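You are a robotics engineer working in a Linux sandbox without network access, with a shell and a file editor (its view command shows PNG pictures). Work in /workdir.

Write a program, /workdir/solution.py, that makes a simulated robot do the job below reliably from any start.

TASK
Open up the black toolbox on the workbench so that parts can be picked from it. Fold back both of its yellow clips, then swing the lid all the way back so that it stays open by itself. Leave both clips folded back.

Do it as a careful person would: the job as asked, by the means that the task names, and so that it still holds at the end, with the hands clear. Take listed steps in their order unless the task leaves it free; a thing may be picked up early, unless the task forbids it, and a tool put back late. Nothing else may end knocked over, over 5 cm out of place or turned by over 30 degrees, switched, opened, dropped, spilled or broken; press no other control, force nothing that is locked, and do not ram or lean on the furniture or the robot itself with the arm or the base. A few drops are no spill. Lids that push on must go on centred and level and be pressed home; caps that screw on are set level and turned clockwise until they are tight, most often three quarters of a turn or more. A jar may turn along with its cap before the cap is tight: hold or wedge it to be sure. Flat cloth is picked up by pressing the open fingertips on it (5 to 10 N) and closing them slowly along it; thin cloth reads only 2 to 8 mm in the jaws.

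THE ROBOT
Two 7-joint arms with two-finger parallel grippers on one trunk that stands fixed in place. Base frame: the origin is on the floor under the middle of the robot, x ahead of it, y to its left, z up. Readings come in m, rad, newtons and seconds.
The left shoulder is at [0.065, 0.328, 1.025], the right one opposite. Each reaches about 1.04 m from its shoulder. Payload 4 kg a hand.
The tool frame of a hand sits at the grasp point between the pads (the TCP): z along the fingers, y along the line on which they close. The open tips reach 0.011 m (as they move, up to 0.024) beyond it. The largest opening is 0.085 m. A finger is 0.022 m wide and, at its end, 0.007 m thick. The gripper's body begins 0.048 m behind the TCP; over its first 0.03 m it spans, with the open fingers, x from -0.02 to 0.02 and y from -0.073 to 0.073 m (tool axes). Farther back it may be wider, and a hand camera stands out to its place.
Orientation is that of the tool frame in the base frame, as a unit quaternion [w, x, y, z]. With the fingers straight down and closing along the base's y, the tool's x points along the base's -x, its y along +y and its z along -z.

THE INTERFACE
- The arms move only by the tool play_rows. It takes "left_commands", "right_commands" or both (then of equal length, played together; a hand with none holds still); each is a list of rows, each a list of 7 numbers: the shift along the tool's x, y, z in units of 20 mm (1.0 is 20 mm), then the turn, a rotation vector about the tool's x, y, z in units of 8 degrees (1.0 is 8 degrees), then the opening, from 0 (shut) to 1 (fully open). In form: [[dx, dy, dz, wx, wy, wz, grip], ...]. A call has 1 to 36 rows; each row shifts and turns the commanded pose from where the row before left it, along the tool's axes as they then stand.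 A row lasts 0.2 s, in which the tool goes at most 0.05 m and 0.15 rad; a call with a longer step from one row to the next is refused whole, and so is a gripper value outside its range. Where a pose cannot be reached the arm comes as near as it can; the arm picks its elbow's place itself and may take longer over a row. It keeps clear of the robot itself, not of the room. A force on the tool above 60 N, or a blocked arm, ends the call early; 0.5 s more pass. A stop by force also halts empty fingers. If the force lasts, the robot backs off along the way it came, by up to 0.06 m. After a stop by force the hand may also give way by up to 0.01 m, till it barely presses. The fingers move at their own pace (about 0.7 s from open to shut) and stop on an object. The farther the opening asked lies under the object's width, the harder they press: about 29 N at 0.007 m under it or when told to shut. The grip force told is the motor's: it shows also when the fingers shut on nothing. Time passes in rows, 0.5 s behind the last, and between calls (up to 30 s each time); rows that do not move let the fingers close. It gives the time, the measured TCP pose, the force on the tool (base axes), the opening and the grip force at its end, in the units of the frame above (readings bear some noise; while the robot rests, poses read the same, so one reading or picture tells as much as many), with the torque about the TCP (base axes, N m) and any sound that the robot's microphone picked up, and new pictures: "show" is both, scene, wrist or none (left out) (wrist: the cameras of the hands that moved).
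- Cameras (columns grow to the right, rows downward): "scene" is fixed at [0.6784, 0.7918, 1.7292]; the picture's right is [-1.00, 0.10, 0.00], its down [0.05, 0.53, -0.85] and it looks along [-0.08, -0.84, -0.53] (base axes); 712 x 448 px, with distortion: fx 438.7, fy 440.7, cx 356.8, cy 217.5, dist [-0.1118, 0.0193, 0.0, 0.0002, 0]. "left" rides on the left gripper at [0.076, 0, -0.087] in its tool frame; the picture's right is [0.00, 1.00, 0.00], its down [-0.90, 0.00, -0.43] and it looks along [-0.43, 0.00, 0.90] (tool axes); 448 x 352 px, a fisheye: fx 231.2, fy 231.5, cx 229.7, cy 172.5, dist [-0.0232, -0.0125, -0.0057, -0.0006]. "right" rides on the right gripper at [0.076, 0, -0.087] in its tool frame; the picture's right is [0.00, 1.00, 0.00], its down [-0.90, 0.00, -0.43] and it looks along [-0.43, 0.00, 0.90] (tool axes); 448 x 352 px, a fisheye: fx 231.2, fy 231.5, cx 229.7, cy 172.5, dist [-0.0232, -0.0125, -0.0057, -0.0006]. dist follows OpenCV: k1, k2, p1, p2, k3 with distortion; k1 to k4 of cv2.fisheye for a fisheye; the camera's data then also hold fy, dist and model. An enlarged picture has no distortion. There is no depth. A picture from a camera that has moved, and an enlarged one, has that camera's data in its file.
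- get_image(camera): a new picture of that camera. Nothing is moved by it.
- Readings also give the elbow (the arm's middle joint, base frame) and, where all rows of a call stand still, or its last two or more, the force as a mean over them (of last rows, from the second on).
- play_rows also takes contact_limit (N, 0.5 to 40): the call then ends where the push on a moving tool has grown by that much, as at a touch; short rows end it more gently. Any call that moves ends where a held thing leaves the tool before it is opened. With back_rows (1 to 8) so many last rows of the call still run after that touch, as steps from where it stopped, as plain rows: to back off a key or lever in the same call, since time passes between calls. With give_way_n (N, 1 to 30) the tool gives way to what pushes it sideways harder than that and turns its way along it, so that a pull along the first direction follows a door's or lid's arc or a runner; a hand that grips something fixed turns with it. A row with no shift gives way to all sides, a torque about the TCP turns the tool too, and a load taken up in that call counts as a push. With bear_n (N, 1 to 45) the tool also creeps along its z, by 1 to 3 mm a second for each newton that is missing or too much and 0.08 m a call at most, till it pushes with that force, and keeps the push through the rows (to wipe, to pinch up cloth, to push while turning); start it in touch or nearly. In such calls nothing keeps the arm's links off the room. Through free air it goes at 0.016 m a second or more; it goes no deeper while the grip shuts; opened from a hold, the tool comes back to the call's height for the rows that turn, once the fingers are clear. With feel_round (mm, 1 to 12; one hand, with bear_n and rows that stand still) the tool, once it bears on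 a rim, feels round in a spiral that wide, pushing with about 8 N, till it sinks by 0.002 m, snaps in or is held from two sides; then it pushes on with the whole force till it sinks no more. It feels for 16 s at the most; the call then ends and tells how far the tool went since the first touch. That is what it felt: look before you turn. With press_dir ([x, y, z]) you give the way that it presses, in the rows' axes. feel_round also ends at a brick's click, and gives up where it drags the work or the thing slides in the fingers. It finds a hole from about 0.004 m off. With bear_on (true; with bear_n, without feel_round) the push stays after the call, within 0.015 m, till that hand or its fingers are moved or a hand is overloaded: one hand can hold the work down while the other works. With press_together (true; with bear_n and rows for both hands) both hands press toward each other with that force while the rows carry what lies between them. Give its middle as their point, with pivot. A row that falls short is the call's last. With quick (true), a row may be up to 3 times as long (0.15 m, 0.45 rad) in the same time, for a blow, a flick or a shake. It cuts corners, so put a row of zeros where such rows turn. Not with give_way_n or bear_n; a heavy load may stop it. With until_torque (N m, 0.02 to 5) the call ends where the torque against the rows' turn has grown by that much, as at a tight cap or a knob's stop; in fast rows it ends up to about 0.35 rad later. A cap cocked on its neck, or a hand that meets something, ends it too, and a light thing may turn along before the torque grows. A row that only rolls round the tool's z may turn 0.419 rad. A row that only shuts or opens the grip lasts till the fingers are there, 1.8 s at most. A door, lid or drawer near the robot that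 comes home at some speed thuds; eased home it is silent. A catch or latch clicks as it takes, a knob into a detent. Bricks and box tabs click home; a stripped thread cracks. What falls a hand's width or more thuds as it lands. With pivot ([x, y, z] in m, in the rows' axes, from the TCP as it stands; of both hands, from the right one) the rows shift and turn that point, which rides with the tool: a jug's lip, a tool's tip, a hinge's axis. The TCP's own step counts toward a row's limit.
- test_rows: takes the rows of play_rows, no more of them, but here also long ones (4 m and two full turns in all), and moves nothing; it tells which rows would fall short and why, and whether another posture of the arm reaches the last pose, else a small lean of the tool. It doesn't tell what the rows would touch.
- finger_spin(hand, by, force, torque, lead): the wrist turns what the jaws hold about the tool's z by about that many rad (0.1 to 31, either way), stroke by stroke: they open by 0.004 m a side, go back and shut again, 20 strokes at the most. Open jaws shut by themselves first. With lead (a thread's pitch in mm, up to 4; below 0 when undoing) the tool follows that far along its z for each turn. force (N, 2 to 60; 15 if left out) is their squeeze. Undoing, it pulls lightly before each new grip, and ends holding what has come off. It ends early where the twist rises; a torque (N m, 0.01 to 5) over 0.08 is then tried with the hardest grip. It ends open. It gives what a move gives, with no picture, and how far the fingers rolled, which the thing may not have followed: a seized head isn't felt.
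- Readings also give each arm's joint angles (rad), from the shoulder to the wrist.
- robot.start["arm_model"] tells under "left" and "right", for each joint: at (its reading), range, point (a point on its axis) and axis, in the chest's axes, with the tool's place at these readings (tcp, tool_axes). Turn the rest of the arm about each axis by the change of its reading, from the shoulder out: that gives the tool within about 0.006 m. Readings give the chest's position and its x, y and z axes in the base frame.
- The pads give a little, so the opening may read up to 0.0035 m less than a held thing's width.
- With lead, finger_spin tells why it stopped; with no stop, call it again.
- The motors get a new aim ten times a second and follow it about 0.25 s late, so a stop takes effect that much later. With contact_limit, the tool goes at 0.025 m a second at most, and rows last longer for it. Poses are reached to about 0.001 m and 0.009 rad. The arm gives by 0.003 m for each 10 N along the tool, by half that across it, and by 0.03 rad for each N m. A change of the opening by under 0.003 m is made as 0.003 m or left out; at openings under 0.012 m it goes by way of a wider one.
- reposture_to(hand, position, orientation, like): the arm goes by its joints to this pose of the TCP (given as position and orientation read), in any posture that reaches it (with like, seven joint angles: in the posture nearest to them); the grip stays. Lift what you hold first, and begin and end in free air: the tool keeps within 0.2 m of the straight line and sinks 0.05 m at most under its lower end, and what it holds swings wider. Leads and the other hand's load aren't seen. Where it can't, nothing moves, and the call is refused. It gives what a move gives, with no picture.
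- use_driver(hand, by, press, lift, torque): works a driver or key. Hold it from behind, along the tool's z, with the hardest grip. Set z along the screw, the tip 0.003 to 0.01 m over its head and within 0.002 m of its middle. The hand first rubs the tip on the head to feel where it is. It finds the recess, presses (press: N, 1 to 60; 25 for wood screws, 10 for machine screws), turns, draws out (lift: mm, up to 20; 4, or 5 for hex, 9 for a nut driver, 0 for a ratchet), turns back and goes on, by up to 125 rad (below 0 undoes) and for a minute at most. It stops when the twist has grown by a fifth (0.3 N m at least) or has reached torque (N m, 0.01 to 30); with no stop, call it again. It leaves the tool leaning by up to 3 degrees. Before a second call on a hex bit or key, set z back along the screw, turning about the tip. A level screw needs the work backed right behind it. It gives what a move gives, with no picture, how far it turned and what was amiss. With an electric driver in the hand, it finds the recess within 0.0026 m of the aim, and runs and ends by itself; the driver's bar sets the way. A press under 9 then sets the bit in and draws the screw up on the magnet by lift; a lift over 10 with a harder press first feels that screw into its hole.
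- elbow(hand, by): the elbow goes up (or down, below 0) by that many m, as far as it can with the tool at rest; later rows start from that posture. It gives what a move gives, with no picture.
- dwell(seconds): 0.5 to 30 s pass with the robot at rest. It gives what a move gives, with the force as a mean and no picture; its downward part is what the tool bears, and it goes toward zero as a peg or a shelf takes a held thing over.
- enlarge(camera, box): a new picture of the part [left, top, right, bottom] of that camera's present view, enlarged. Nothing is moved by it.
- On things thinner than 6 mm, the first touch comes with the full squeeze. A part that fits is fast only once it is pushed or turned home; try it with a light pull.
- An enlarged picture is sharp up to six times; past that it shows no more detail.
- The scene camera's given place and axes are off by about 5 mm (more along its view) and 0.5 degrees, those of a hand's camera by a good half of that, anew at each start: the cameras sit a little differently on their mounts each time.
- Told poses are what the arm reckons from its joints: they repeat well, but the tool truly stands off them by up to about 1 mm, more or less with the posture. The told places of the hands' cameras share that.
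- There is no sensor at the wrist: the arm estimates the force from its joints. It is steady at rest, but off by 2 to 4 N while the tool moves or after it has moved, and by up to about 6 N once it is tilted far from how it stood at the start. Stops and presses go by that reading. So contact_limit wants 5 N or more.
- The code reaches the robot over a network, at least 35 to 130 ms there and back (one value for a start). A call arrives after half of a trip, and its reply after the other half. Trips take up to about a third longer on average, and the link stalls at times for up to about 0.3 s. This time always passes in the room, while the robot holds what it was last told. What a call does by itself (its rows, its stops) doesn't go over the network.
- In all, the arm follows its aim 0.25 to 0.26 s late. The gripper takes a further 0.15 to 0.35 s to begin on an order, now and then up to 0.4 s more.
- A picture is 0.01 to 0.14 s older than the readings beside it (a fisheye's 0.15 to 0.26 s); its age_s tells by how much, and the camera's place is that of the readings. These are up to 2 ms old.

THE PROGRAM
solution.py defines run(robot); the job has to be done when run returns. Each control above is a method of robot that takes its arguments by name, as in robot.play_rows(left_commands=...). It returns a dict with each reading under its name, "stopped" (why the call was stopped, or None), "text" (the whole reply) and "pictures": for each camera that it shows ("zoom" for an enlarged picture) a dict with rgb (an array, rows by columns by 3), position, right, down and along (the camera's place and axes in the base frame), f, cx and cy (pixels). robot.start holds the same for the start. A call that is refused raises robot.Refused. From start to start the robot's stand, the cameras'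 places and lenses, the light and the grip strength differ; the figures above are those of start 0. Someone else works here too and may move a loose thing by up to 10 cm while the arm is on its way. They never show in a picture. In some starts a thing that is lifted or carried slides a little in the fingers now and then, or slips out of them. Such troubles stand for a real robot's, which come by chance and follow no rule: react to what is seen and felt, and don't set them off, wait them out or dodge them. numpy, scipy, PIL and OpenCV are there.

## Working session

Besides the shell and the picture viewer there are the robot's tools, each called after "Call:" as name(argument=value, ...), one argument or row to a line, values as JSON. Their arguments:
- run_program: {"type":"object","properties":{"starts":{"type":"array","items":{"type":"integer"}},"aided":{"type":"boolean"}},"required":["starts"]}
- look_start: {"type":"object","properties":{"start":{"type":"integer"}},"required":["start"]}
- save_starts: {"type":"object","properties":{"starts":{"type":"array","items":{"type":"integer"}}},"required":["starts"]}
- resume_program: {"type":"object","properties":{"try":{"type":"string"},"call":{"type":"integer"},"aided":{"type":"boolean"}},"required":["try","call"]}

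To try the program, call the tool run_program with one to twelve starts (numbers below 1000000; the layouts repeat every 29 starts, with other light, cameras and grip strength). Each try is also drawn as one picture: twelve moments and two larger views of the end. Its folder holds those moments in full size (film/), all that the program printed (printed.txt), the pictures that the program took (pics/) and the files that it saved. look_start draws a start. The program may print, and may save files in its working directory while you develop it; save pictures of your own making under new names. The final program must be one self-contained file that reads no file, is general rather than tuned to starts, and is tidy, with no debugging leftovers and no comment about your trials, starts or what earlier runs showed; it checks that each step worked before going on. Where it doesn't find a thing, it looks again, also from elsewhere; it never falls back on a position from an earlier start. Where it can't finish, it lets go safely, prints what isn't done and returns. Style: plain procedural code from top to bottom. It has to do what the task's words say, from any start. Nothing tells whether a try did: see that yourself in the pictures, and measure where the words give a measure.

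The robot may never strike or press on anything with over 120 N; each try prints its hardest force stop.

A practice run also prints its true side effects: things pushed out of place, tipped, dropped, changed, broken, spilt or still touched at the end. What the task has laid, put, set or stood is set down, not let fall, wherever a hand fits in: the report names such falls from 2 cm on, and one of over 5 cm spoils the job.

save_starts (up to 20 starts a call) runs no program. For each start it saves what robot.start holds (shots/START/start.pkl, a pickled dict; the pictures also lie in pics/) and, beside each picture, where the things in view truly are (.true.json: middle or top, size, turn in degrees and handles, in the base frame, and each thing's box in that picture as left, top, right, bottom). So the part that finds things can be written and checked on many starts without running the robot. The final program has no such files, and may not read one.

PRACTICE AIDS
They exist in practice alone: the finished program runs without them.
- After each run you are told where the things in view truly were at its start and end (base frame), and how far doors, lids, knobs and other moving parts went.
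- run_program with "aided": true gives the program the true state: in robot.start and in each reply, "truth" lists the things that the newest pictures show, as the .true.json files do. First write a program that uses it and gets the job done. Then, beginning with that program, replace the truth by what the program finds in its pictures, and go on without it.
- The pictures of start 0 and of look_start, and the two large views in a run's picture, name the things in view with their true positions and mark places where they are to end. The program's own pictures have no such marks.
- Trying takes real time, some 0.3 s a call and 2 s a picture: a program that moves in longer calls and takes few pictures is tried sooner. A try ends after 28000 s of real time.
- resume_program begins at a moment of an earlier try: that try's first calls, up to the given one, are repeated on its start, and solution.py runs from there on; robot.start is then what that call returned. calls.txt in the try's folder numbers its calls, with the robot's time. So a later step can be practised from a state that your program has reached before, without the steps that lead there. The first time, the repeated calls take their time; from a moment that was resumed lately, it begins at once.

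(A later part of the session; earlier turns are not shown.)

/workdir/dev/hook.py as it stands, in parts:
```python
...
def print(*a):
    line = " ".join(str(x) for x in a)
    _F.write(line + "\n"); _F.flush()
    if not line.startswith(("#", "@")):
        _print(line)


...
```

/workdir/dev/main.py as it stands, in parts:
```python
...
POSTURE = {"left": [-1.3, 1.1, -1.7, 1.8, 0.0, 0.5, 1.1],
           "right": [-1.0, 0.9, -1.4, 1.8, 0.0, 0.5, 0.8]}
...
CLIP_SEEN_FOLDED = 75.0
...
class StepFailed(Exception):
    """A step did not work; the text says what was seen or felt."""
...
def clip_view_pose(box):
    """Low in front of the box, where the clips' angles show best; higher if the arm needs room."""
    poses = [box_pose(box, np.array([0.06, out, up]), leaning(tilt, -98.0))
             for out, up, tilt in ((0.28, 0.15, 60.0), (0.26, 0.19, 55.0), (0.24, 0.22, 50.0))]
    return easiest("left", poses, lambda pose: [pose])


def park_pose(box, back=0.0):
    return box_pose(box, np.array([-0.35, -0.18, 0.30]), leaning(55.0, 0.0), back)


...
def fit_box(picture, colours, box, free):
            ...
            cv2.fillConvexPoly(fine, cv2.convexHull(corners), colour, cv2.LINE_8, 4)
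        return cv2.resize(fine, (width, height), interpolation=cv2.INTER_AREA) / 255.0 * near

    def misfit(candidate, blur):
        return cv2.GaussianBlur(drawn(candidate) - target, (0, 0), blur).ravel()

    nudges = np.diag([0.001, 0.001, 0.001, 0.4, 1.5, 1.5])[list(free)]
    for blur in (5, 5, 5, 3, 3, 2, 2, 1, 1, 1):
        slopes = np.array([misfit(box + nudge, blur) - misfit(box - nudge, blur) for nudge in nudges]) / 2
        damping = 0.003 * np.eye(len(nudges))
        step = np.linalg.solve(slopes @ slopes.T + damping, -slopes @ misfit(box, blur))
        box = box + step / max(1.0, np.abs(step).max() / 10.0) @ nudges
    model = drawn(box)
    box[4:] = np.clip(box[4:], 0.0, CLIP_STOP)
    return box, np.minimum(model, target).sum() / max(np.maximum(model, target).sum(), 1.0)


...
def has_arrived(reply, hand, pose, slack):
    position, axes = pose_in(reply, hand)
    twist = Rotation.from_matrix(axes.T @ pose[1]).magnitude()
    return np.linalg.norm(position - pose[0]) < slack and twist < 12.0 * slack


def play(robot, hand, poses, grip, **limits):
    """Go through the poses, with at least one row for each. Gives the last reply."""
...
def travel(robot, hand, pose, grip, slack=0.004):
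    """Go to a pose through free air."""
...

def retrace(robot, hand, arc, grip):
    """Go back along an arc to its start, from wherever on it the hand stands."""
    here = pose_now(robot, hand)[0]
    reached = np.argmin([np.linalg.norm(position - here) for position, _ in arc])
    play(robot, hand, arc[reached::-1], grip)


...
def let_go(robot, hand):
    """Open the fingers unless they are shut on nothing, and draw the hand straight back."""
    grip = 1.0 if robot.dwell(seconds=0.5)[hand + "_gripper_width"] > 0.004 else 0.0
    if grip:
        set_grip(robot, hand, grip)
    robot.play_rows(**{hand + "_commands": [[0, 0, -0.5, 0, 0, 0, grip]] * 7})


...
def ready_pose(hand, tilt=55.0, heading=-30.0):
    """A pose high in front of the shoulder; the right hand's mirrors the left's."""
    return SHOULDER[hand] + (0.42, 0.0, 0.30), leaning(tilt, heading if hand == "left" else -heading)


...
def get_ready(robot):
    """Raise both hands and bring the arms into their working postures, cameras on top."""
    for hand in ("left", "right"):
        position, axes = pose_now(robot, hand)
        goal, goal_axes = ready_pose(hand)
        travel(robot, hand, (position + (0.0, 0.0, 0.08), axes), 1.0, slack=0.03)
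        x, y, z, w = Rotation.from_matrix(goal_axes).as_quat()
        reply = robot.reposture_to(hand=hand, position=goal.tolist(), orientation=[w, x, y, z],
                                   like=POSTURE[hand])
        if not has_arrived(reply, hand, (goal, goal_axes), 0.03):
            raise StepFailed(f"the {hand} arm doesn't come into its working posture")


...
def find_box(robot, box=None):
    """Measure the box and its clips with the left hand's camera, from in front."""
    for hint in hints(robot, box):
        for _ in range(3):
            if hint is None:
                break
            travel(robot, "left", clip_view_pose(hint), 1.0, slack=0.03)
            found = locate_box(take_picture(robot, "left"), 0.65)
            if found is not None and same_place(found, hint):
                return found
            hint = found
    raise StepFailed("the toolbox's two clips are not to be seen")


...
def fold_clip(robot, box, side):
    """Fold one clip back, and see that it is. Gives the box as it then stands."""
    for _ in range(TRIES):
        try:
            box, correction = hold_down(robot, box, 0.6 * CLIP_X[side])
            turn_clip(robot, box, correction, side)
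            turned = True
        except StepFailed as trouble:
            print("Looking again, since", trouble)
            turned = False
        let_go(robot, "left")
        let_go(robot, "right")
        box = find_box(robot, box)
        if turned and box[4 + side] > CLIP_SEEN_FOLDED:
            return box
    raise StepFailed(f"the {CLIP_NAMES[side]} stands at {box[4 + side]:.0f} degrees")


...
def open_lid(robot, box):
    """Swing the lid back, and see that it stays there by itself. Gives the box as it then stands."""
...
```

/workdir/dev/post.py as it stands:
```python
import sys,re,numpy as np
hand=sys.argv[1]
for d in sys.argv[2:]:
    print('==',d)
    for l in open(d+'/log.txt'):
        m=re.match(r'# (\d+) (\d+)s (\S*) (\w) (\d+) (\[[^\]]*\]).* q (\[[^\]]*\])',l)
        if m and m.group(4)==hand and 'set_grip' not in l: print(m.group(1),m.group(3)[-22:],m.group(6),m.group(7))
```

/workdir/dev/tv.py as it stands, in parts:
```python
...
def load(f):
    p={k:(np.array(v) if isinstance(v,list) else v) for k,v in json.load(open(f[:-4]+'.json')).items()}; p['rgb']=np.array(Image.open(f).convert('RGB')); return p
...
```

Call:
resume_program(
  try="019_start111",
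  call=83,
)

```text
start 111: the program ran to its end; ended at 167 s after 2 calls; force stops 0; side effects: toolbox lid is still touched; toolbox lid was not taken as far as it goes; picture: runs/021_start111/film.png
truly, at the start (base frame, m): near toolbox left clip middle [0.733, 0.201, 0.995], turned to 0.0 degrees (shut 0.0, open 100.0); near toolbox right clip middle [0.506, -0.026, 0.995], turned to 0.0 degrees (shut 0.0, open 100.0); near toolbox lid middle [0.728, -0.021, 1.031], turned to -0.0 degrees (shut 0.0, open 105.0)
truly, at the end (base frame, m): near toolbox left clip middle [0.711, 0.233, 0.931], turned to 100.0 degrees (shut 0.0, open 100.0); near toolbox right clip middle [0.485, 0.006, 0.931], turned to 100.0 degrees (shut 0.0, open 100.0); near toolbox lid middle [0.729, -0.011, 1.031], turned to -0.0 degrees (shut 0.0, open 105.0); near toolbox middle [0.725, -0.007, 0.88], turned -135.0 degrees
truly, parts that move: near toolbox left clip turns from 0 (shut) to 100 (open) degrees: 0 at the start, 0 to 100 on the way, 100 at the end; near toolbox right clip turns from 0 (shut) to 100 (open) degrees: 0 at the start, 0 to 100 on the way, 100 at the end; near toolbox lid turns from 0 (shut) to 105 (open) degrees: -0 at the start, -0 to -0 on the way, -0 at the end
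now [0.47 0.33 1.1 ] q [-2.94 -0.39 -1.86  2.01 -1.24  1.76  2.33] elbow [0.22 0.28 1.41] None ["right joints allow a turn about the tool's z of: [4.014, -3.84]"]
to handle [0.52 0.24 1.08] q [-3.06 -0.2  -2.51  2.18 -1.45  1.18  3.06] elbow [0.15 0.31 1.44] None ['left hand out of reach, approached as far as the arm can: row 9 (row 9: joint 1, 7 at its end (1 is at the shoulder); short by 0.014 m and 0.105 rad)', "left joints allow a turn about the tool's z of: [0.0, -6.109]"]
[0.57 0.15 1.05]
```

```bash
cd /workdir && cat > dev/margin.py <<'EOF'
import sys,re,numpy as np
lo=np.array([-3.054,-2.199,-3.054,0.035,-3.054,-2.042,-3.054]);hi=np.array([3.054,2.199,3.054,2.531,3.054,2.042,3.054])
for d in sys.argv[1:]:
    rows={'l':[],'r':[]}
    for l in open(d+'/log.txt'):
        m=re.match(r'# (\d+) (\d+)s (\S*) (\w) (\d+) (\[[^\]]*\]).* q \[([^\]]*)\]',l)
        if m and int(m.group(1))>8: rows[m.group(4)].append((int(m.group(1)),m.group(3),np.array(m.group(7).split(),float)))
    out=d[5:]
    for h in 'lr':
        M=[(np.minimum(q-lo,hi-q)[[0,1,2,4,5,6]].min(),n,w,q) for n,w,q in rows[h]]
        m,n,w,q=min(M,key=lambda x:x[0]); out+=' | %s %.1f @%d %s %s'%(h,m,n,w[-16:],' '.join('%.1f'%x for x in q))
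    print(out)
EOF
python3 dev/margin.py runs/01[5678]_* runs/020*; python3 dev/post.py r runs/020_start111
```

```text
015_start3 | l 1.1 @80 find_box>travel -1.4 1.1 -1.9 2.0 0.8 0.7 0.3 | r 0.5 @113 _lid_side>travel -1.2 1.7 -1.8 1.9 0.4 0.5 2.3
015_start6 | l 1.0 @104 hand_over>let_go -0.7 0.6 -1.6 1.4 0.7 1.0 1.5 | r 0.6 @97 _lid_side>travel -1.2 1.6 -1.7 2.2 0.5 0.1 2.2
015_start8 | l 0.9 @104 hand_over>let_go -0.3 0.8 -1.4 1.0 0.8 1.1 1.6 | r 0.5 @97 _lid_side>travel -1.1 1.7 -1.8 1.8 0.3 0.4 2.4
015_start9 | l 0.5 @63 d_clip>turn_clip -2.0 -0.3 -2.6 2.2 -1.4 0.2 1.5 | r 0.5 @97 _lid_side>travel -1.4 1.7 -1.8 2.2 0.6 0.2 2.1
016_start10 | l 1.1 @72 find_box>travel -1.6 1.1 -1.9 2.0 0.5 0.7 0.6 | r 0.5 @97 _lid_side>travel -1.2 1.7 -1.8 2.1 0.6 0.2 2.1
016_start11 | l 1.0 @78 find_box>travel -1.4 1.2 -1.9 1.9 0.7 0.7 0.4 | r 0.6 @97 _lid_side>travel -1.3 1.6 -1.7 2.1 0.3 0.2 2.4
016_start12 | l 0.9 @104 hand_over>let_go -0.3 0.7 -1.3 1.0 0.7 1.1 1.6 | r 0.5 @97 _lid_side>travel -1.1 1.7 -1.8 1.8 0.3 0.4 2.4
016_start13 | l 0.4 @85 hand_over>travel -0.9 0.7 -1.4 2.2 -0.4 -0.3 2.7 | r 0.5 @97 _lid_side>travel -1.4 1.7 -1.8 2.2 0.5 0.2 2.1
016_start14 | l 1.1 @76 find_box>travel -1.6 1.1 -1.9 2.0 0.4 0.7 0.7 | r 0.5 @118 open_lid>let_go -1.2 1.7 -1.8 1.8 0.0 0.1 1.3
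016_start15 | l 1.0 @108 hand_over>let_go -0.5 0.6 -1.5 1.3 0.7 1.0 1.5 | r 0.5 @101 _lid_side>travel -1.2 1.7 -1.8 2.0 0.4 0.3 2.3
016_start16 | l 1.1 @103 >let_go>set_grip -0.5 0.7 -1.4 1.4 0.7 0.9 1.5 | r 0.5 @114 open_lid>let_go -1.2 1.7 -1.8 1.8 -0.0 0.2 1.3
016_start3 | l 1.0 @108 hand_over>let_go -0.5 0.7 -1.5 1.3 0.7 1.0 1.5 | r 0.5 @101 _lid_side>travel -1.2 1.7 -1.8 2.0 0.4 0.3 2.3
017_start14 | l 0.9 @243 travel -1.4 0.3 -0.8 2.0 2.2 -1.1 -1.1 | r 0.3 @241 >open_lid>let_go -0.8 -0.1 0.1 1.5 -1.0 1.7 1.5
017_start6 | l 0.9 @112 travel -1.7 1.1 -1.7 1.8 0.1 1.1 1.2 | r 0.6 @226 travel -1.2 1.6 -1.7 2.1 0.3 0.1 2.4
017_start8 | l 0.9 @233 hand_over>let_go -0.3 0.8 -1.4 1.0 0.8 1.1 1.6 | r 0.1 @226 travel -1.1 1.5 -1.6 1.8 -0.4 0.4 3.0
017_start9 | l 0.5 @165 turn_clip -2.0 -0.3 -2.6 2.2 -1.4 0.2 1.5 | r 0.5 @226 travel 1.7 -1.7 1.4 2.2 0.4 0.2 2.2
018_start11 | l 1.0 @104 hand_over>let_go -0.5 0.7 -1.5 1.2 0.7 1.0 1.6 | r 0.6 @97 _lid_side>travel -1.2 1.6 -1.8 2.1 0.4 0.2 2.3
018_start12 | l 0.9 @104 hand_over>let_go -0.3 0.7 -1.3 1.0 0.7 1.1 1.6 | r 0.5 @97 _lid_side>travel -1.1 1.7 -1.8 1.8 0.3 0.4 2.4
018_start14 | l 1.0 @108 hand_over>let_go -0.6 0.6 -1.6 1.3 0.7 1.0 1.5 | r 0.6 @101 _lid_side>travel -1.3 1.6 -1.7 2.2 0.5 0.1 2.1
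018_start17 | l 1.0 @104 hand_over>let_go -0.5 0.6 -1.5 1.3 0.7 1.0 1.5 | r 0.5 @97 _lid_side>travel -1.3 1.7 -1.8 2.0 0.4 0.3 2.3
018_start18 | l 1.0 @104 hand_over>let_go -0.7 0.7 -1.6 1.3 0.7 1.0 1.6 | r 0.6 @97 _lid_side>travel -1.2 1.6 -1.7 2.2 0.4 0.0 2.2
018_start19 | l 1.0 @103 >let_go>set_grip -0.3 0.8 -1.4 1.2 0.9 1.0 1.5 | r 0.5 @97 _lid_side>travel -1.2 1.7 -1.8 2.0 0.4 0.2 2.3
018_start20 | l 1.0 @104 hand_over>let_go -0.7 0.6 -1.6 1.4 0.6 1.0 1.6 | r 0.6 @97 _lid_side>travel -1.2 1.6 -1.7 2.2 0.6 0.0 2.1
018_start3 | l 1.0 @104 hand_over>let_go -0.5 0.6 -1.4 1.3 0.7 1.0 1.5 | r 0.5 @97 _lid_side>travel -1.2 1.7 -1.8 2.0 0.4 0.4 2.3
020_start111 | l 0.5 @85 hand_over>travel -1.0 0.9 -1.4 2.2 -0.2 -0.3 2.6 | r 0.6 @97 _lid_side>travel -1.2 1.6 -1.7 2.2 0.6 0.1 2.1
== runs/020_start111
7 get_ready>travel [ 0.374 -0.335  1.209] [ 2.  -0.5  1.2  1.3  0.5  2.   2.5]
8 get_ready [ 0.485 -0.328  1.326] [-1.2 -0.2 -0.5  1.5 -1.   1.4  1.2]
16 hold_down>travel [ 0.097 -0.144  0.165] [ 0.3  0.8 -0.5  0.7  0.5  0.8 -0.1]
22 fold_clip>hold_down [ 0.096 -0.143  0.134] [ 0.3  0.8 -0.5  0.8  0.5  0.8 -0.2]
23 fold_clip>hold_down [ 0.095 -0.143  0.134] [ 0.3  0.8 -0.5  0.9  0.5  0.7 -0.2]
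40 fold_clip>let_go [ 0.048 -0.13   0.151] [ 0.2  0.7 -0.5  1.   0.4  0.7 -0.2]
46 hold_down>travel [-0.096 -0.142  0.163] [-0.1  0.4 -0.7  1.5  0.3  0.5 -0. ]
52 fold_clip>hold_down [-0.096 -0.142  0.134] [-0.1  0.4 -0.6  1.6  0.3  0.4 -0. ]
53 fold_clip>hold_down [-0.097 -0.142  0.134] [-0.1  0.4 -0.6  1.6  0.3  0.4 -0. ]
70 fold_clip>let_go [-0.145 -0.129  0.161] [-0.3  0.3 -0.8  1.7  0.2  0.5  0.1]
76 hold_down>travel [-0.089 -0.142  0.162] [-0.1  0.4 -0.6  1.5  0.3  0.5 -0. ]
82 open_lid>hold_down [-0.088 -0.144  0.135] [-0.1  0.4 -0.6  1.5  0.3  0.4 -0. ]
83 open_lid>hold_down [-0.088 -0.143  0.135] [-0.1  0.4 -0.6  1.6  0.3  0.4 -0.1]
91 e_and_hand_over>let_go [-0.136 -0.131  0.162] [-0.2  0.3 -0.7  1.6  0.2  0.5  0. ]
93 e_and_hand_over>travel [-0.35  -0.18   0.302] [-1.7  0.4 -1.8  1.6 -0.3  0.9  0.9]
97 take_lid_side>travel [-0.287 -0.143  0.151] [-1.2  1.6 -1.7  2.2  0.6  0.1  2.1]
99 take_lid_side>grasp [-0.21  -0.124  0.162] [-1.   1.5 -1.7  2.1  0.6 -0.1  2.1]
109 open_lid>swing_back [-0.208 -0.335  0.241] [-1.   1.6 -1.8  1.7  0.   0.1  1.4]
111 open_lid>swing_back [-0.209 -0.363  0.228] [-1.   1.6 -1.8  1.7 -0.1  0.1  1.3]
114 open_lid>let_go [-0.277 -0.36   0.209] [-1.2  1.6 -1.8  1.8 -0.1  0.1  1.3]
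120 see_lid>travel [-0.349 -0.179  0.299] [-1.6  0.5 -1.8  1.6 -0.2  0.9  0.8]
```

```bash
cd /workdir && for d in runs/015_start9 runs/016_start1[0-4] runs/018_start1[89] runs/018_start20; do python3 dev/post.py l $d | awk '/==/{print; next} /turn_clip>travel/{n++} n==2 && /turn_clip>travel|fold_clip>let_go/ {print} n==2 && /find_box>travel/ && !f {print; f=1}' | cut -c1-110; done
```

```text
== runs/015_start9
55 turn_clip>travel [-0.159  0.076  0.164] [-1.6 -0.1 -2.2  1.8 -0.3  0.7  0.3]
68 fold_clip>let_go [-0.158  0.138  0.043] [-1.7 -0.1 -2.3  2.3 -0.8  0.3  0.9]
72 find_box>travel [0.06 0.28 0.15] [-1.9  0.5 -1.6  2.2 -0.7  0.7  1.7]
== runs/016_start10
55 turn_clip>travel [-0.16   0.075  0.164] [-0.4  0.1 -1.1  1.8  0.1  0.7  0.1]
68 fold_clip>let_go [-0.159  0.135  0.041] [-0.4  0.2 -1.1  2.2  0.3  0.2 -0.1]
72 find_box>travel [0.058 0.28  0.152] [-1.6  1.1 -1.9  2.   0.5  0.7  0.6]
== runs/016_start11
55 turn_clip>travel [-0.16   0.08   0.158] [-0.2  0.2 -1.   1.8  0.2  0.5  0. ]
68 fold_clip>let_go [-0.157  0.143  0.03 ] [-0.1  0.2 -0.7  2.2  0.5 -0.  -0.2]
72 find_box>travel [0.059 0.281 0.151] [-1.4  1.1 -1.9  2.   0.7  0.7  0.4]
== runs/016_start12
55 turn_clip>travel [-0.16   0.081  0.159] [-0.   0.3 -0.7  1.6  0.2  0.5  0.1]
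68 fold_clip>let_go [-0.157  0.139  0.03 ] [-0.   0.4 -0.6  2.1  0.3  0.1  0. ]
72 find_box>travel [0.058 0.28  0.15 ] [-1.3  1.  -1.7  1.8  0.4  0.6  0.7]
== runs/016_start13
55 turn_clip>travel [-0.161  0.076  0.163] [-1.5 -0.1 -2.1  1.8 -0.3  0.7  0.3]
68 fold_clip>let_go [-0.16   0.135  0.038] [-1.7 -0.1 -2.3  2.3 -0.9  0.3  1. ]
72 find_box>travel [0.06  0.28  0.151] [-1.8  0.4 -1.5  2.1 -0.8  0.8  1.8]
== runs/016_start14
59 turn_clip>travel [-0.159  0.074  0.164] [-0.4  0.2 -1.1  1.8  0.1  0.6  0.1]
72 fold_clip>let_go [-0.158  0.138  0.052] [-0.6  0.2 -1.2  2.2  0.3  0.2 -0.1]
76 find_box>travel [0.059 0.28  0.15 ] [-1.6  1.1 -1.9  2.   0.4  0.7  0.7]
== runs/018_start18
55 turn_clip>travel [-0.159  0.078  0.162] [-0.5  0.2 -1.2  1.8  0.1  0.7  0.2]
68 fold_clip>let_go [-0.159  0.134  0.037] [-0.5  0.2 -1.2  2.2  0.3  0.2  0. ]
72 find_box>travel [0.06 0.28 0.15] [-1.5  1.1 -1.8  1.9  0.4  0.7  0.8]
== runs/018_start19
55 turn_clip>travel [-0.159  0.082  0.158] [-0.1  0.2 -0.9  1.8  0.2  0.5 -0. ]
68 fold_clip>let_go [-0.158  0.146  0.04 ] [-0.1  0.2 -0.8  2.2  0.5  0.1 -0.3]
72 find_box>travel [0.059 0.28  0.149] [-1.4  1.1 -1.9  2.   0.6  0.6  0.4]
== runs/018_start20
55 turn_clip>travel [-0.159  0.073  0.163] [-0.5  0.2 -1.2  1.8  0.1  0.7  0.1]
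68 fold_clip>let_go [-0.157  0.135  0.036] [-0.5  0.2 -1.2  2.2  0.3  0.2 -0. ]
72 find_box>travel [0.058 0.281 0.151] [-1.6  1.1 -1.9  2.   0.4  0.7  0.7]
```

```bash
cd /workdir && cat > dev/probe.py <<'EOF'


def run(robot):
    np.set_printoptions(suppress=True, precision=2, linewidth=200)
    def show(tag, r, h="left"):
        print(tag, "%.1f" % r["time_s"], np.array(r[h + "_position"]), "q", np.array(r[h + "_joint angles"]), "elbow", np.array(r[h + "_elbow"]), r["stopped"],
              [l[:200] for l in r["text"].split("\n") if not l.startswith(("left_", "right_", "chest", "time_s", "left joints", "right joints"))])
    show("now", robot.start)
    box = np.array([0.6225, 0.0955, 0.950, 45.0, 100, 100])
    let_go(robot, "left"); let_go(robot, "right")
    travel(robot, "left", clip_view_pose(box), 1.0, slack=0.03)
    for h in ("left", "left", "right"):
        if h == "right":
            travel(robot, "right", park_pose(box), 1.0, slack=0.03)
        r = robot.dwell(seconds=0.5); show("before", r, h)
        try:
            show("after", robot.reposture_to(hand=h, position=list(r[h + "_position"]), orientation=list(r[h + "_orientation"]), like=POSTURE[h]), h)
        except robot.Refused as e:
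            print("refused", e)
EOF
cat dev/main.py dev/probe.py > solution.py
```

```text
(no output)
```

Call:
resume_program(
  try="019_start111",
  call=65,
)

```text
start 111: the program ran to its end; ended at 158 s after 15 calls; force stops 0; side effects: toolbox lid was not taken as far as it goes; picture: runs/022_start111/film.png
truly, at the start (base frame, m): near toolbox left clip middle [0.733, 0.201, 0.995], turned to 0.0 degrees (shut 0.0, open 100.0); near toolbox right clip middle [0.506, -0.026, 0.995], turned to 0.0 degrees (shut 0.0, open 100.0); near toolbox lid middle [0.728, -0.021, 1.031], turned to -0.0 degrees (shut 0.0, open 105.0)
truly, at the end (base frame, m): near toolbox left clip middle [0.711, 0.233, 0.931], turned to 100.0 degrees (shut 0.0, open 100.0); near toolbox right clip middle [0.485, 0.006, 0.932], turned to 99.8 degrees (shut 0.0, open 100.0); near toolbox lid middle [0.729, -0.011, 1.031], turned to -0.0 degrees (shut 0.0, open 105.0)
truly, parts that move: near toolbox left clip turns from 0 (shut) to 100 (open) degrees: 0 at the start, 0 to 100 on the way, 100 at the end; near toolbox right clip turns from 0 (shut) to 100 (open) degrees: 0 at the start, 0 to 99.9 on the way, 99.8 at the end; near toolbox lid turns from 0 (shut) to 105 (open) degrees: -0 at the start, -0 to -0 on the way, -0 at the end
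now 132.7 [0.45 0.04 0.93] q [-1.95 -0.39 -2.27  2.21 -1.57  0.47  1.7 ] elbow [0.11 0.17 1.41] stopped in row 7 (left hand): the force on the tool changed by as much as was asked; the commanded pose now lies on the row's line, as far along as the tool got ["stopped in row 7 (left hand): the force on the tool changed by as much as was asked; the commanded pose now lies on the row's line, as far along as the tool got"]
before 145.1 [0.47 0.34 1.1 ] q [-2.99 -0.4  -1.9   1.99 -1.22  1.78  2.35] elbow [0.22 0.29 1.41] None []
after 150.2 [0.47 0.34 1.1 ] q [-1.68  0.92 -1.75  1.99  0.04  0.69  1.06] elbow [0.01 0.66 1.29] None []
before 151.3 [0.47 0.34 1.1 ] q [-1.68  0.92 -1.75  1.99  0.04  0.69  1.06] elbow [0.01 0.66 1.29] None []
after 152.1 [0.47 0.34 1.1 ] q [-1.68  0.92 -1.75  1.99  0.04  0.69  1.06] elbow [0.01 0.66 1.29] None []
before 156.9 [ 0.5  -0.28  1.25] q [-1.75  0.46 -1.89  1.65 -0.23  0.91  0.86] elbow [ 0.01 -0.51  1.4 ] None []
after 158.0 [ 0.5  -0.28  1.25] q [-1.71  0.52 -1.92  1.65 -0.13  0.9   0.77] elbow [ 0.02 -0.53  1.39] None []
```

```bash
cd /workdir && python3 - <<'EOF'
s=open('dev/main.py').read()
def rep(old,new):
    global s
    assert s.count(old)==1,(s.count(old),old); s=s.replace(old,new)
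rep('''def retrace(robot, hand, arc, grip):
''','''def take_posture(robot, hand, pose):
    """Go to a pose with the arm in its working posture if it can. The hand needs room to swing."""
    x, y, z, w = Rotation.from_matrix(pose[1]).as_quat()
    try:
        reply = robot.reposture_to(hand=hand, position=pose[0].tolist(), orientation=[w, x, y, z],
                                   like=POSTURE[hand])
    except robot.Refused:
        reply = play(robot, hand, [pose], 1.0)
    if reply["stopped"] or not has_arrived(reply, hand, pose, 0.05):
        raise StepFailed(f"the {hand} arm doesn't come into its working posture")


def stand_clear(robot, hand, pose):
    """Go to a pose away from the box, and there undo the elbow's straying toward the joints' ends."""
    travel(robot, hand, pose, 1.0, slack=0.08)
    take_posture(robot, hand, pose)


def retrace(robot, hand, arc, grip):
''')
rep('''        goal, goal_axes = ready_pose(hand)
        travel(robot, hand, (position + (0.0, 0.0, 0.08), axes), 1.0, slack=0.03)
        x, y, z, w = Rotation.from_matrix(goal_axes).as_quat()
        reply = robot.reposture_to(hand=hand, position=goal.tolist(), orientation=[w, x, y, z],
                                   like=POSTURE[hand])
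        if not has_arrived(reply, hand, (goal, goal_axes), 0.03):
            raise StepFailed(f"the {hand} arm doesn't come into its working posture")
''','''        travel(robot, hand, (position + (0.0, 0.0, 0.08), axes), 1.0, slack=0.03)
        take_posture(robot, hand, ready_pose(hand))
''')
rep('''            travel(robot, "left", clip_view_pose(hint), 1.0, slack=0.03)
''','''            stand_clear(robot, "left", clip_view_pose(hint))
''')
rep('''        if turned and box[4 + side] > CLIP_SEEN_FOLDED:
            return box
''','''        if turned and box[4 + side] > CLIP_SEEN_FOLDED:
            return box
        stand_clear(robot, "right", park_pose(box))
''')
rep('''    let_go(robot, "right")
    travel(robot, "right", park_pose(box), 1.0, slack=0.03)
''','''    let_go(robot, "right")
    stand_clear(robot, "right", park_pose(box))
''')
rep('''    travel(robot, "left", clip_view_pose(box), 1.0, slack=0.03)
''','''    play(robot, "left", [clip_view_pose(box)], 1.0)
''')
rep('''        slopes = np.array([misfit(box + nudge, blur) - misfit(box - nudge, blur) for nudge in nudges]) / 2
''','''        slopes = np.array([misfit(box + nudge, blur) - misfit(box - nudge, blur)
                           for nudge in nudges]) / 2
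''')
open('dev/main.py','w').write(s)
EOF
sed -n '/^def raise_and_hand_over/,/^def swing_back/p' dev/main.py
```

```text
def raise_and_hand_over(robot, box):
    """The left hand takes the held-down lid by its handle and raises it; the right takes its side."""
    tilt = easiest("left", (70.0, 76.0, 64.0, 82.0, 58.0), lambda tilt: [
        handle_pose(box, 0.0, tilt, 0.05), handle_pose(box, HANDOVER_ANGLE, tilt)])
    arc = [handle_pose(box, angle, tilt) for angle in np.linspace(0.0, HANDOVER_ANGLE, 16)]
    travel(robot, "left", handle_pose(box, 0.0, tilt, 0.05), 0.6)
    grasp(robot, "left", arc[0], 0.6, HANDLE_WIDTH, "the handle")
    let_go(robot, "right")
    stand_clear(robot, "right", park_pose(box))
    reply = play(robot, "left", arc[1:], 0.0)
    check_hold(reply, "left", HANDLE_WIDTH, "the handle")
    try:
        if not has_arrived(reply, "left", arc[-1], 0.012):
            raise StepFailed("the lid doesn't come up")
        take_lid_side(robot, box, HANDOVER_ANGLE)
    except StepFailed:
        let_go(robot, "right")
        check_hold(robot.dwell(seconds=0.5), "left", HANDLE_WIDTH, "the handle")
        retrace(robot, "left", arc, 0.0)
        raise
    let_go(robot, "left")
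    play(robot, "left", [clip_view_pose(box)], 1.0)


def swing_back(robot, box, start):
```

```bash
cd /workdir && python3 - <<'EOF'
import json,collections
L=collections.defaultdict(list)
for s in range(29):
    t={x['name']:x for x in json.load(open(f'shots/{s}/pics/000_scene.true.json'))['things']}
    c=t.get('near toolbox left clip'); L[tuple(c['pivot']) if c else None].append(s)
for k,v in L.items(): print(k,v)
EOF
cat > dev/probe.py <<'EOF'


def _run(robot):
    let_go(robot, "left"); let_go(robot, "right")
    box = find_box(robot, np.array([0.6225, 0.0955, 0.950, 45.0, 100, 100]))
    print(open_lid(robot, box))
EOF
cat dev/main.py dev/hook.py dev/probe.py > solution.py
```

```text
(0.846, 0.158, 0.95) [0, 4, 8, 12]
(0.705, 0.158, 0.95) [1, 5, 9, 13]
(0.74, 0.193, 0.95) [2, 6, 10, 14, 16, 18, 20, 22, 24]
(0.776, 0.158, 0.95) [3, 7, 11, 15, 17, 19, 21, 23, 25, 26, 27, 28]
```

Call:
resume_program(
  try="019_start111",
  call=65,
)

```text
start 111: the program ran to its end; ended at 245 s after 61 calls; force stops 0; side effects: none; picture: runs/023_start111/film.png
truly, at the start (base frame, m): near toolbox left clip middle [0.733, 0.201, 0.995], turned to 0.0 degrees (shut 0.0, open 100.0); near toolbox right clip middle [0.506, -0.026, 0.995], turned to 0.0 degrees (shut 0.0, open 100.0); near toolbox lid middle [0.728, -0.021, 1.031], turned to -0.0 degrees (shut 0.0, open 105.0)
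truly, at the end (base frame, m): near toolbox left clip middle [0.712, 0.233, 0.931], turned to 100.0 degrees (shut 0.0, open 100.0); near toolbox right clip middle [0.487, 0.006, 0.931], turned to 100.0 degrees (shut 0.0, open 100.0); near toolbox lid middle [0.878, -0.155, 1.129], turned to 105.0 degrees (shut 0.0, open 105.0)
truly, parts that move: near toolbox left clip turns from 0 (shut) to 100 (open) degrees: 0 at the start, 0 to 100 on the way, 100 at the end; near toolbox right clip turns from 0 (shut) to 100 (open) degrees: 0 at the start, 0 to 100 on the way, 100 at the end; near toolbox lid turns from 0 (shut) to 105 (open) degrees: -0 at the start, -0 to 105 on the way, 105 at the end
[ 0.6321  0.0951  0.9518 46.1346 92.2553 97.6585]
```

```bash
cd /workdir && cat dev/main.py dev/hook.py > solution.py
```

```text
(no output)
```

Call:
run_program(
  starts=[30,34,38,42,59,63,29,33,31,35],
  aided=true,
)

```text
start 30: the program ran to its end; ended at 249 s after 135 calls; force stops 0; side effects: none; picture: runs/024_start30/film.png
truly, at the start (base frame, m): near toolbox left clip middle [0.697, 0.165, 0.995], turned to 0.0 degrees (shut 0.0, open 100.0); near toolbox right clip middle [0.471, -0.061, 0.995], turned to 0.0 degrees (shut 0.0, open 100.0); near toolbox lid middle [0.692, -0.056, 1.031], turned to -0.0 degrees (shut 0.0, open 105.0)
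truly, at the end (base frame, m): near toolbox left clip middle [0.671, 0.19, 0.931], turned to 100.0 degrees (shut 0.0, open 100.0); near toolbox right clip middle [0.448, -0.039, 0.931], turned to 100.0 degrees (shut 0.0, open 100.0); near toolbox lid middle [0.839, -0.197, 1.129], turned to 105.0 degrees (shut 0.0, open 105.0)
truly, parts that move: near toolbox left clip turns from 0 (shut) to 100 (open) degrees: 0 at the start, 0 to 100 on the way, 100 at the end; near toolbox right clip turns from 0 (shut) to 100 (open) degrees: 0 at the start, 0 to 100 on the way, 100 at the end; near toolbox lid turns from 0 (shut) to 105 (open) degrees: -0 at the start, -0 to 105 on the way, 105 at the end
Both clips are folded back and the lid stands open.

start 34: the program ran to its end; ended at 245 s after 130 calls; force stops 0; side effects: none; picture: runs/024_start34/film.png
truly, at the start (base frame, m): near toolbox left clip middle [0.697, 0.165, 0.995], turned to 0.0 degrees (shut 0.0, open 100.0); near toolbox right clip middle [0.471, -0.061, 0.995], turned to 0.0 degrees (shut 0.0, open 100.0); near toolbox lid middle [0.692, -0.056, 1.031], turned to -0.0 degrees (shut 0.0, open 105.0)
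truly, at the end (base frame, m): near toolbox left clip middle [0.675, 0.188, 0.931], turned to 100.0 degrees (shut 0.0, open 100.0); near toolbox right clip middle [0.449, -0.039, 0.931], turned to 100.0 degrees (shut 0.0, open 100.0); near toolbox lid middle [0.839, -0.201, 1.129], turned to 105.0 degrees (shut 0.0, open 105.0)
truly, parts that move: near toolbox left clip turns from 0 (shut) to 100 (open) degrees: 0 at the start, 0 to 100 on the way, 100 at the end; near toolbox right clip turns from 0 (shut) to 100 (open) degrees: 0 at the start, 0 to 100 on the way, 100 at the end; near toolbox lid turns from 0 (shut) to 105 (open) degrees: -0 at the start, -0 to 105 on the way, 105 at the end
Both clips are folded back and the lid stands open.

start 38: the program ran to its end; ended at 261 s after 135 calls; force stops 0; side effects: none; picture: runs/024_start38/film.png
truly, at the start (base frame, m): near toolbox left clip middle [0.697, 0.165, 0.995], turned to 0.0 degrees (shut 0.0, open 100.0); near toolbox right clip middle [0.471, -0.061, 0.995], turned to 0.0 degrees (shut 0.0, open 100.0); near toolbox lid middle [0.692, -0.056, 1.031], turned to -0.0 degrees (shut 0.0, open 105.0)
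truly, at the end (base frame, m): near toolbox left clip middle [0.675, 0.188, 0.931], turned to 100.0 degrees (shut 0.0, open 100.0); near toolbox right clip middle [0.449, -0.039, 0.931], turned to 100.0 degrees (shut 0.0, open 100.0); near toolbox lid middle [0.839, -0.201, 1.129], turned to 105.0 degrees (shut 0.0, open 105.0)
truly, parts that move: near toolbox left clip turns from 0 (shut) to 100 (open) degrees: 0 at the start, 0 to 100 on the way, 100 at the end; near toolbox right clip turns from 0 (shut) to 100 (open) degrees: 0 at the start, 0 to 100 on the way, 100 at the end; near toolbox lid turns from 0 (shut) to 105 (open) degrees: -0 at the start, -0 to 105 on the way, 105 at the end
Both clips are folded back and the lid stands open.

start 42: the program ran to its end; ended at 244 s after 130 calls; force stops 0; side effects: none; picture: runs/024_start42/film.png
truly, at the start (base frame, m): near toolbox left clip middle [0.697, 0.165, 0.995], turned to 0.0 degrees (shut 0.0, open 100.0); near toolbox right clip middle [0.471, -0.061, 0.995], turned to 0.0 degrees (shut 0.0, open 100.0); near toolbox lid middle [0.692, -0.056, 1.031], turned to -0.0 degrees (shut 0.0, open 105.0)
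truly, at the end (base frame, m): near toolbox left clip middle [0.676, 0.191, 0.931], turned to 100.0 degrees (shut 0.0, open 100.0); near toolbox right clip middle [0.45, -0.036, 0.931], turned to 100.0 degrees (shut 0.0, open 100.0); near toolbox lid middle [0.84, -0.199, 1.129], turned to 105.0 degrees (shut 0.0, open 105.0)
truly, parts that move: near toolbox left clip turns from 0 (shut) to 100 (open) degrees: 0 at the start, 0 to 100 on the way, 100 at the end; near toolbox right clip turns from 0 (shut) to 100 (open) degrees: 0 at the start, 0 to 100 on the way, 100 at the end; near toolbox lid turns from 0 (shut) to 105 (open) degrees: -0 at the start, -0 to 105 on the way, 105 at the end
Both clips are folded back and the lid stands open.

start 59: the program ran to its end; ended at 253 s after 135 calls; force stops 0; side effects: none; picture: runs/024_start59/film.png
truly, at the start (base frame, m): near toolbox left clip middle [0.697, 0.165, 0.995], turned to 0.0 degrees (shut 0.0, open 100.0); near toolbox right clip middle [0.471, -0.061, 0.995], turned to 0.0 degrees (shut 0.0, open 100.0); near toolbox lid middle [0.692, -0.056, 1.031], turned to -0.0 degrees (shut 0.0, open 105.0)
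truly, at the end (base frame, m): near toolbox left clip middle [0.676, 0.188, 0.931], turned to 100.0 degrees (shut 0.0, open 100.0); near toolbox right clip middle [0.449, -0.038, 0.931], turned to 100.0 degrees (shut 0.0, open 100.0); near toolbox lid middle [0.839, -0.201, 1.129], turned to 105.0 degrees (shut 0.0, open 105.0)
truly, parts that move: near toolbox left clip turns from 0 (shut) to 100 (open) degrees: 0 at the start, 0 to 100 on the way, 100 at the end; near toolbox right clip turns from 0 (shut) to 100 (open) degrees: 0 at the start, 0 to 100 on the way, 100 at the end; near toolbox lid turns from 0 (shut) to 105 (open) degrees: -0 at the start, -0 to 105 on the way, 105 at the end
Both clips are folded back and the lid stands open.

start 63: the program ran to its end; ended at 243 s after 130 calls; force stops 0; side effects: none; picture: runs/024_start63/film.png
truly, at the start (base frame, m): near toolbox left clip middle [0.697, 0.165, 0.995], turned to 0.0 degrees (shut 0.0, open 100.0); near toolbox right clip middle [0.471, -0.061, 0.995], turned to 0.0 degrees (shut 0.0, open 100.0); near toolbox lid middle [0.692, -0.056, 1.031], turned to -0.0 degrees (shut 0.0, open 105.0)
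truly, at the end (base frame, m): near toolbox left clip middle [0.676, 0.196, 0.931], turned to 100.0 degrees (shut 0.0, open 100.0); near toolbox right clip middle [0.448, -0.028, 0.931], turned to 100.0 degrees (shut 0.0, open 100.0); near toolbox lid middle [0.836, -0.195, 1.129], turned to 105.0 degrees (shut 0.0, open 105.0)
truly, parts that move: near toolbox left clip turns from 0 (shut) to 100 (open) degrees: 0 at the start, 0 to 100 on the way, 100 at the end; near toolbox right clip turns from 0 (shut) to 100 (open) degrees: 0 at the start, 0 to 100 on the way, 100 at the end; near toolbox lid turns from 0 (shut) to 105 (open) degrees: -0 at the start, -0 to 105 on the way, 105 at the end
Both clips are folded back and the lid stands open.

start 29: the program ran to its end; ended at 247 s after 130 calls; force stops 0; side effects: none; picture: runs/024_start29/film.png
truly, at the start (base frame, m): near toolbox left clip middle [0.839, 0.165, 0.995], turned to 0.0 degrees (shut 0.0, open 100.0); near toolbox right clip middle [0.612, -0.061, 0.995], turned to 0.0 degrees (shut 0.0, open 100.0); near toolbox lid middle [0.834, -0.056, 1.031], turned to -0.0 degrees (shut 0.0, open 105.0)
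truly, at the end (base frame, m): near toolbox left clip middle [0.819, 0.191, 0.931], turned to 100.0 degrees (shut 0.0, open 100.0); near toolbox right clip middle [0.592, -0.034, 0.931], turned to 100.0 degrees (shut 0.0, open 100.0); near toolbox lid middle [0.981, -0.199, 1.129], turned to 105.0 degrees (shut 0.0, open 105.0)
truly, parts that move: near toolbox left clip turns from 0 (shut) to 100 (open) degrees: 0 at the start, 0 to 100 on the way, 100 at the end; near toolbox right clip turns from 0 (shut) to 100 (open) degrees: 0 at the start, 0 to 100 on the way, 100 at the end; near toolbox lid turns from 0 (shut) to 105 (open) degrees: -0 at the start, -0 to 105 on the way, 105 at the end
Both clips are folded back and the lid stands open.

start 33: the program ran to its end; ended at 261 s after 135 calls; force stops 0; side effects: none; picture: runs/024_start33/film.png
truly, at the start (base frame, m): near toolbox left clip middle [0.839, 0.165, 0.995], turned to 0.0 degrees (shut 0.0, open 100.0); near toolbox right clip middle [0.612, -0.061, 0.995], turned to 0.0 degrees (shut 0.0, open 100.0); near toolbox lid middle [0.834, -0.056, 1.031], turned to -0.0 degrees (shut 0.0, open 105.0)
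truly, at the end (base frame, m): near toolbox left clip middle [0.817, 0.192, 0.931], turned to 100.0 degrees (shut 0.0, open 100.0); near toolbox right clip middle [0.589, -0.033, 0.931], turned to 100.0 degrees (shut 0.0, open 100.0); near toolbox lid middle [0.977, -0.199, 1.129], turned to 105.0 degrees (shut 0.0, open 105.0)
truly, parts that move: near toolbox left clip turns from 0 (shut) to 100 (open) degrees: 0 at the start, 0 to 100 on the way, 100 at the end; near toolbox right clip turns from 0 (shut) to 100 (open) degrees: 0 at the start, 0 to 100 on the way, 100 at the end; near toolbox lid turns from 0 (shut) to 105 (open) degrees: -0 at the start, -0 to 105 on the way, 105 at the end
Both clips are folded back and the lid stands open.

start 31: the program ran to its end; ended at 269 s after 135 calls; force stops 0; side effects: none; picture: runs/024_start31/film.png
truly, at the start (base frame, m): near toolbox left clip middle [0.733, 0.201, 0.995], turned to 0.0 degrees (shut 0.0, open 100.0); near toolbox right clip middle [0.506, -0.026, 0.995], turned to 0.0 degrees (shut 0.0, open 100.0); near toolbox lid middle [0.728, -0.021, 1.031], turned to -0.0 degrees (shut 0.0, open 105.0)
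truly, at the end (base frame, m): near toolbox left clip middle [0.709, 0.228, 0.931], turned to 100.0 degrees (shut 0.0, open 100.0); near toolbox right clip middle [0.484, 0.001, 0.931], turned to 100.0 degrees (shut 0.0, open 100.0); near toolbox lid middle [0.875, -0.161, 1.129], turned to 105.0 degrees (shut 0.0, open 105.0)
truly, parts that move: near toolbox left clip turns from 0 (shut) to 100 (open) degrees: 0 at the start, 0 to 100 on the way, 100 at the end; near toolbox right clip turns from 0 (shut) to 100 (open) degrees: 0 at the start, 0 to 100 on the way, 100 at the end; near toolbox lid turns from 0 (shut) to 105 (open) degrees: -0 at the start, -0 to 105 on the way, 105 at the end
Both clips are folded back and the lid stands open.

start 35: the program ran to its end; ended at 248 s after 130 calls; force stops 0; side effects: none; picture: runs/024_start35/film.png
truly, at the start (base frame, m): near toolbox left clip middle [0.733, 0.201, 0.995], turned to 0.0 degrees (shut 0.0, open 100.0); near toolbox right clip middle [0.506, -0.026, 0.995], turned to 0.0 degrees (shut 0.0, open 100.0); near toolbox lid middle [0.728, -0.021, 1.031], turned to -0.0 degrees (shut 0.0, open 105.0)
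truly, at the end (base frame, m): near toolbox left clip middle [0.708, 0.227, 0.931], turned to 100.0 degrees (shut 0.0, open 100.0); near toolbox right clip middle [0.484, -0.002, 0.931], turned to 100.0 degrees (shut 0.0, open 100.0); near toolbox lid middle [0.875, -0.161, 1.129], turned to 105.0 degrees (shut 0.0, open 105.0)
truly, parts that move: near toolbox left clip turns from 0 (shut) to 100 (open) degrees: 0 at the start, 0 to 100 on the way, 100 at the end; near toolbox right clip turns from 0 (shut) to 100 (open) degrees: 0 at the start, 0 to 100 on the way, 100 at the end; near toolbox lid turns from 0 (shut) to 105 (open) degrees: -0 at the start, -0 to 105 on the way, 105 at the end
Both clips are folded back and the lid stands open.
```

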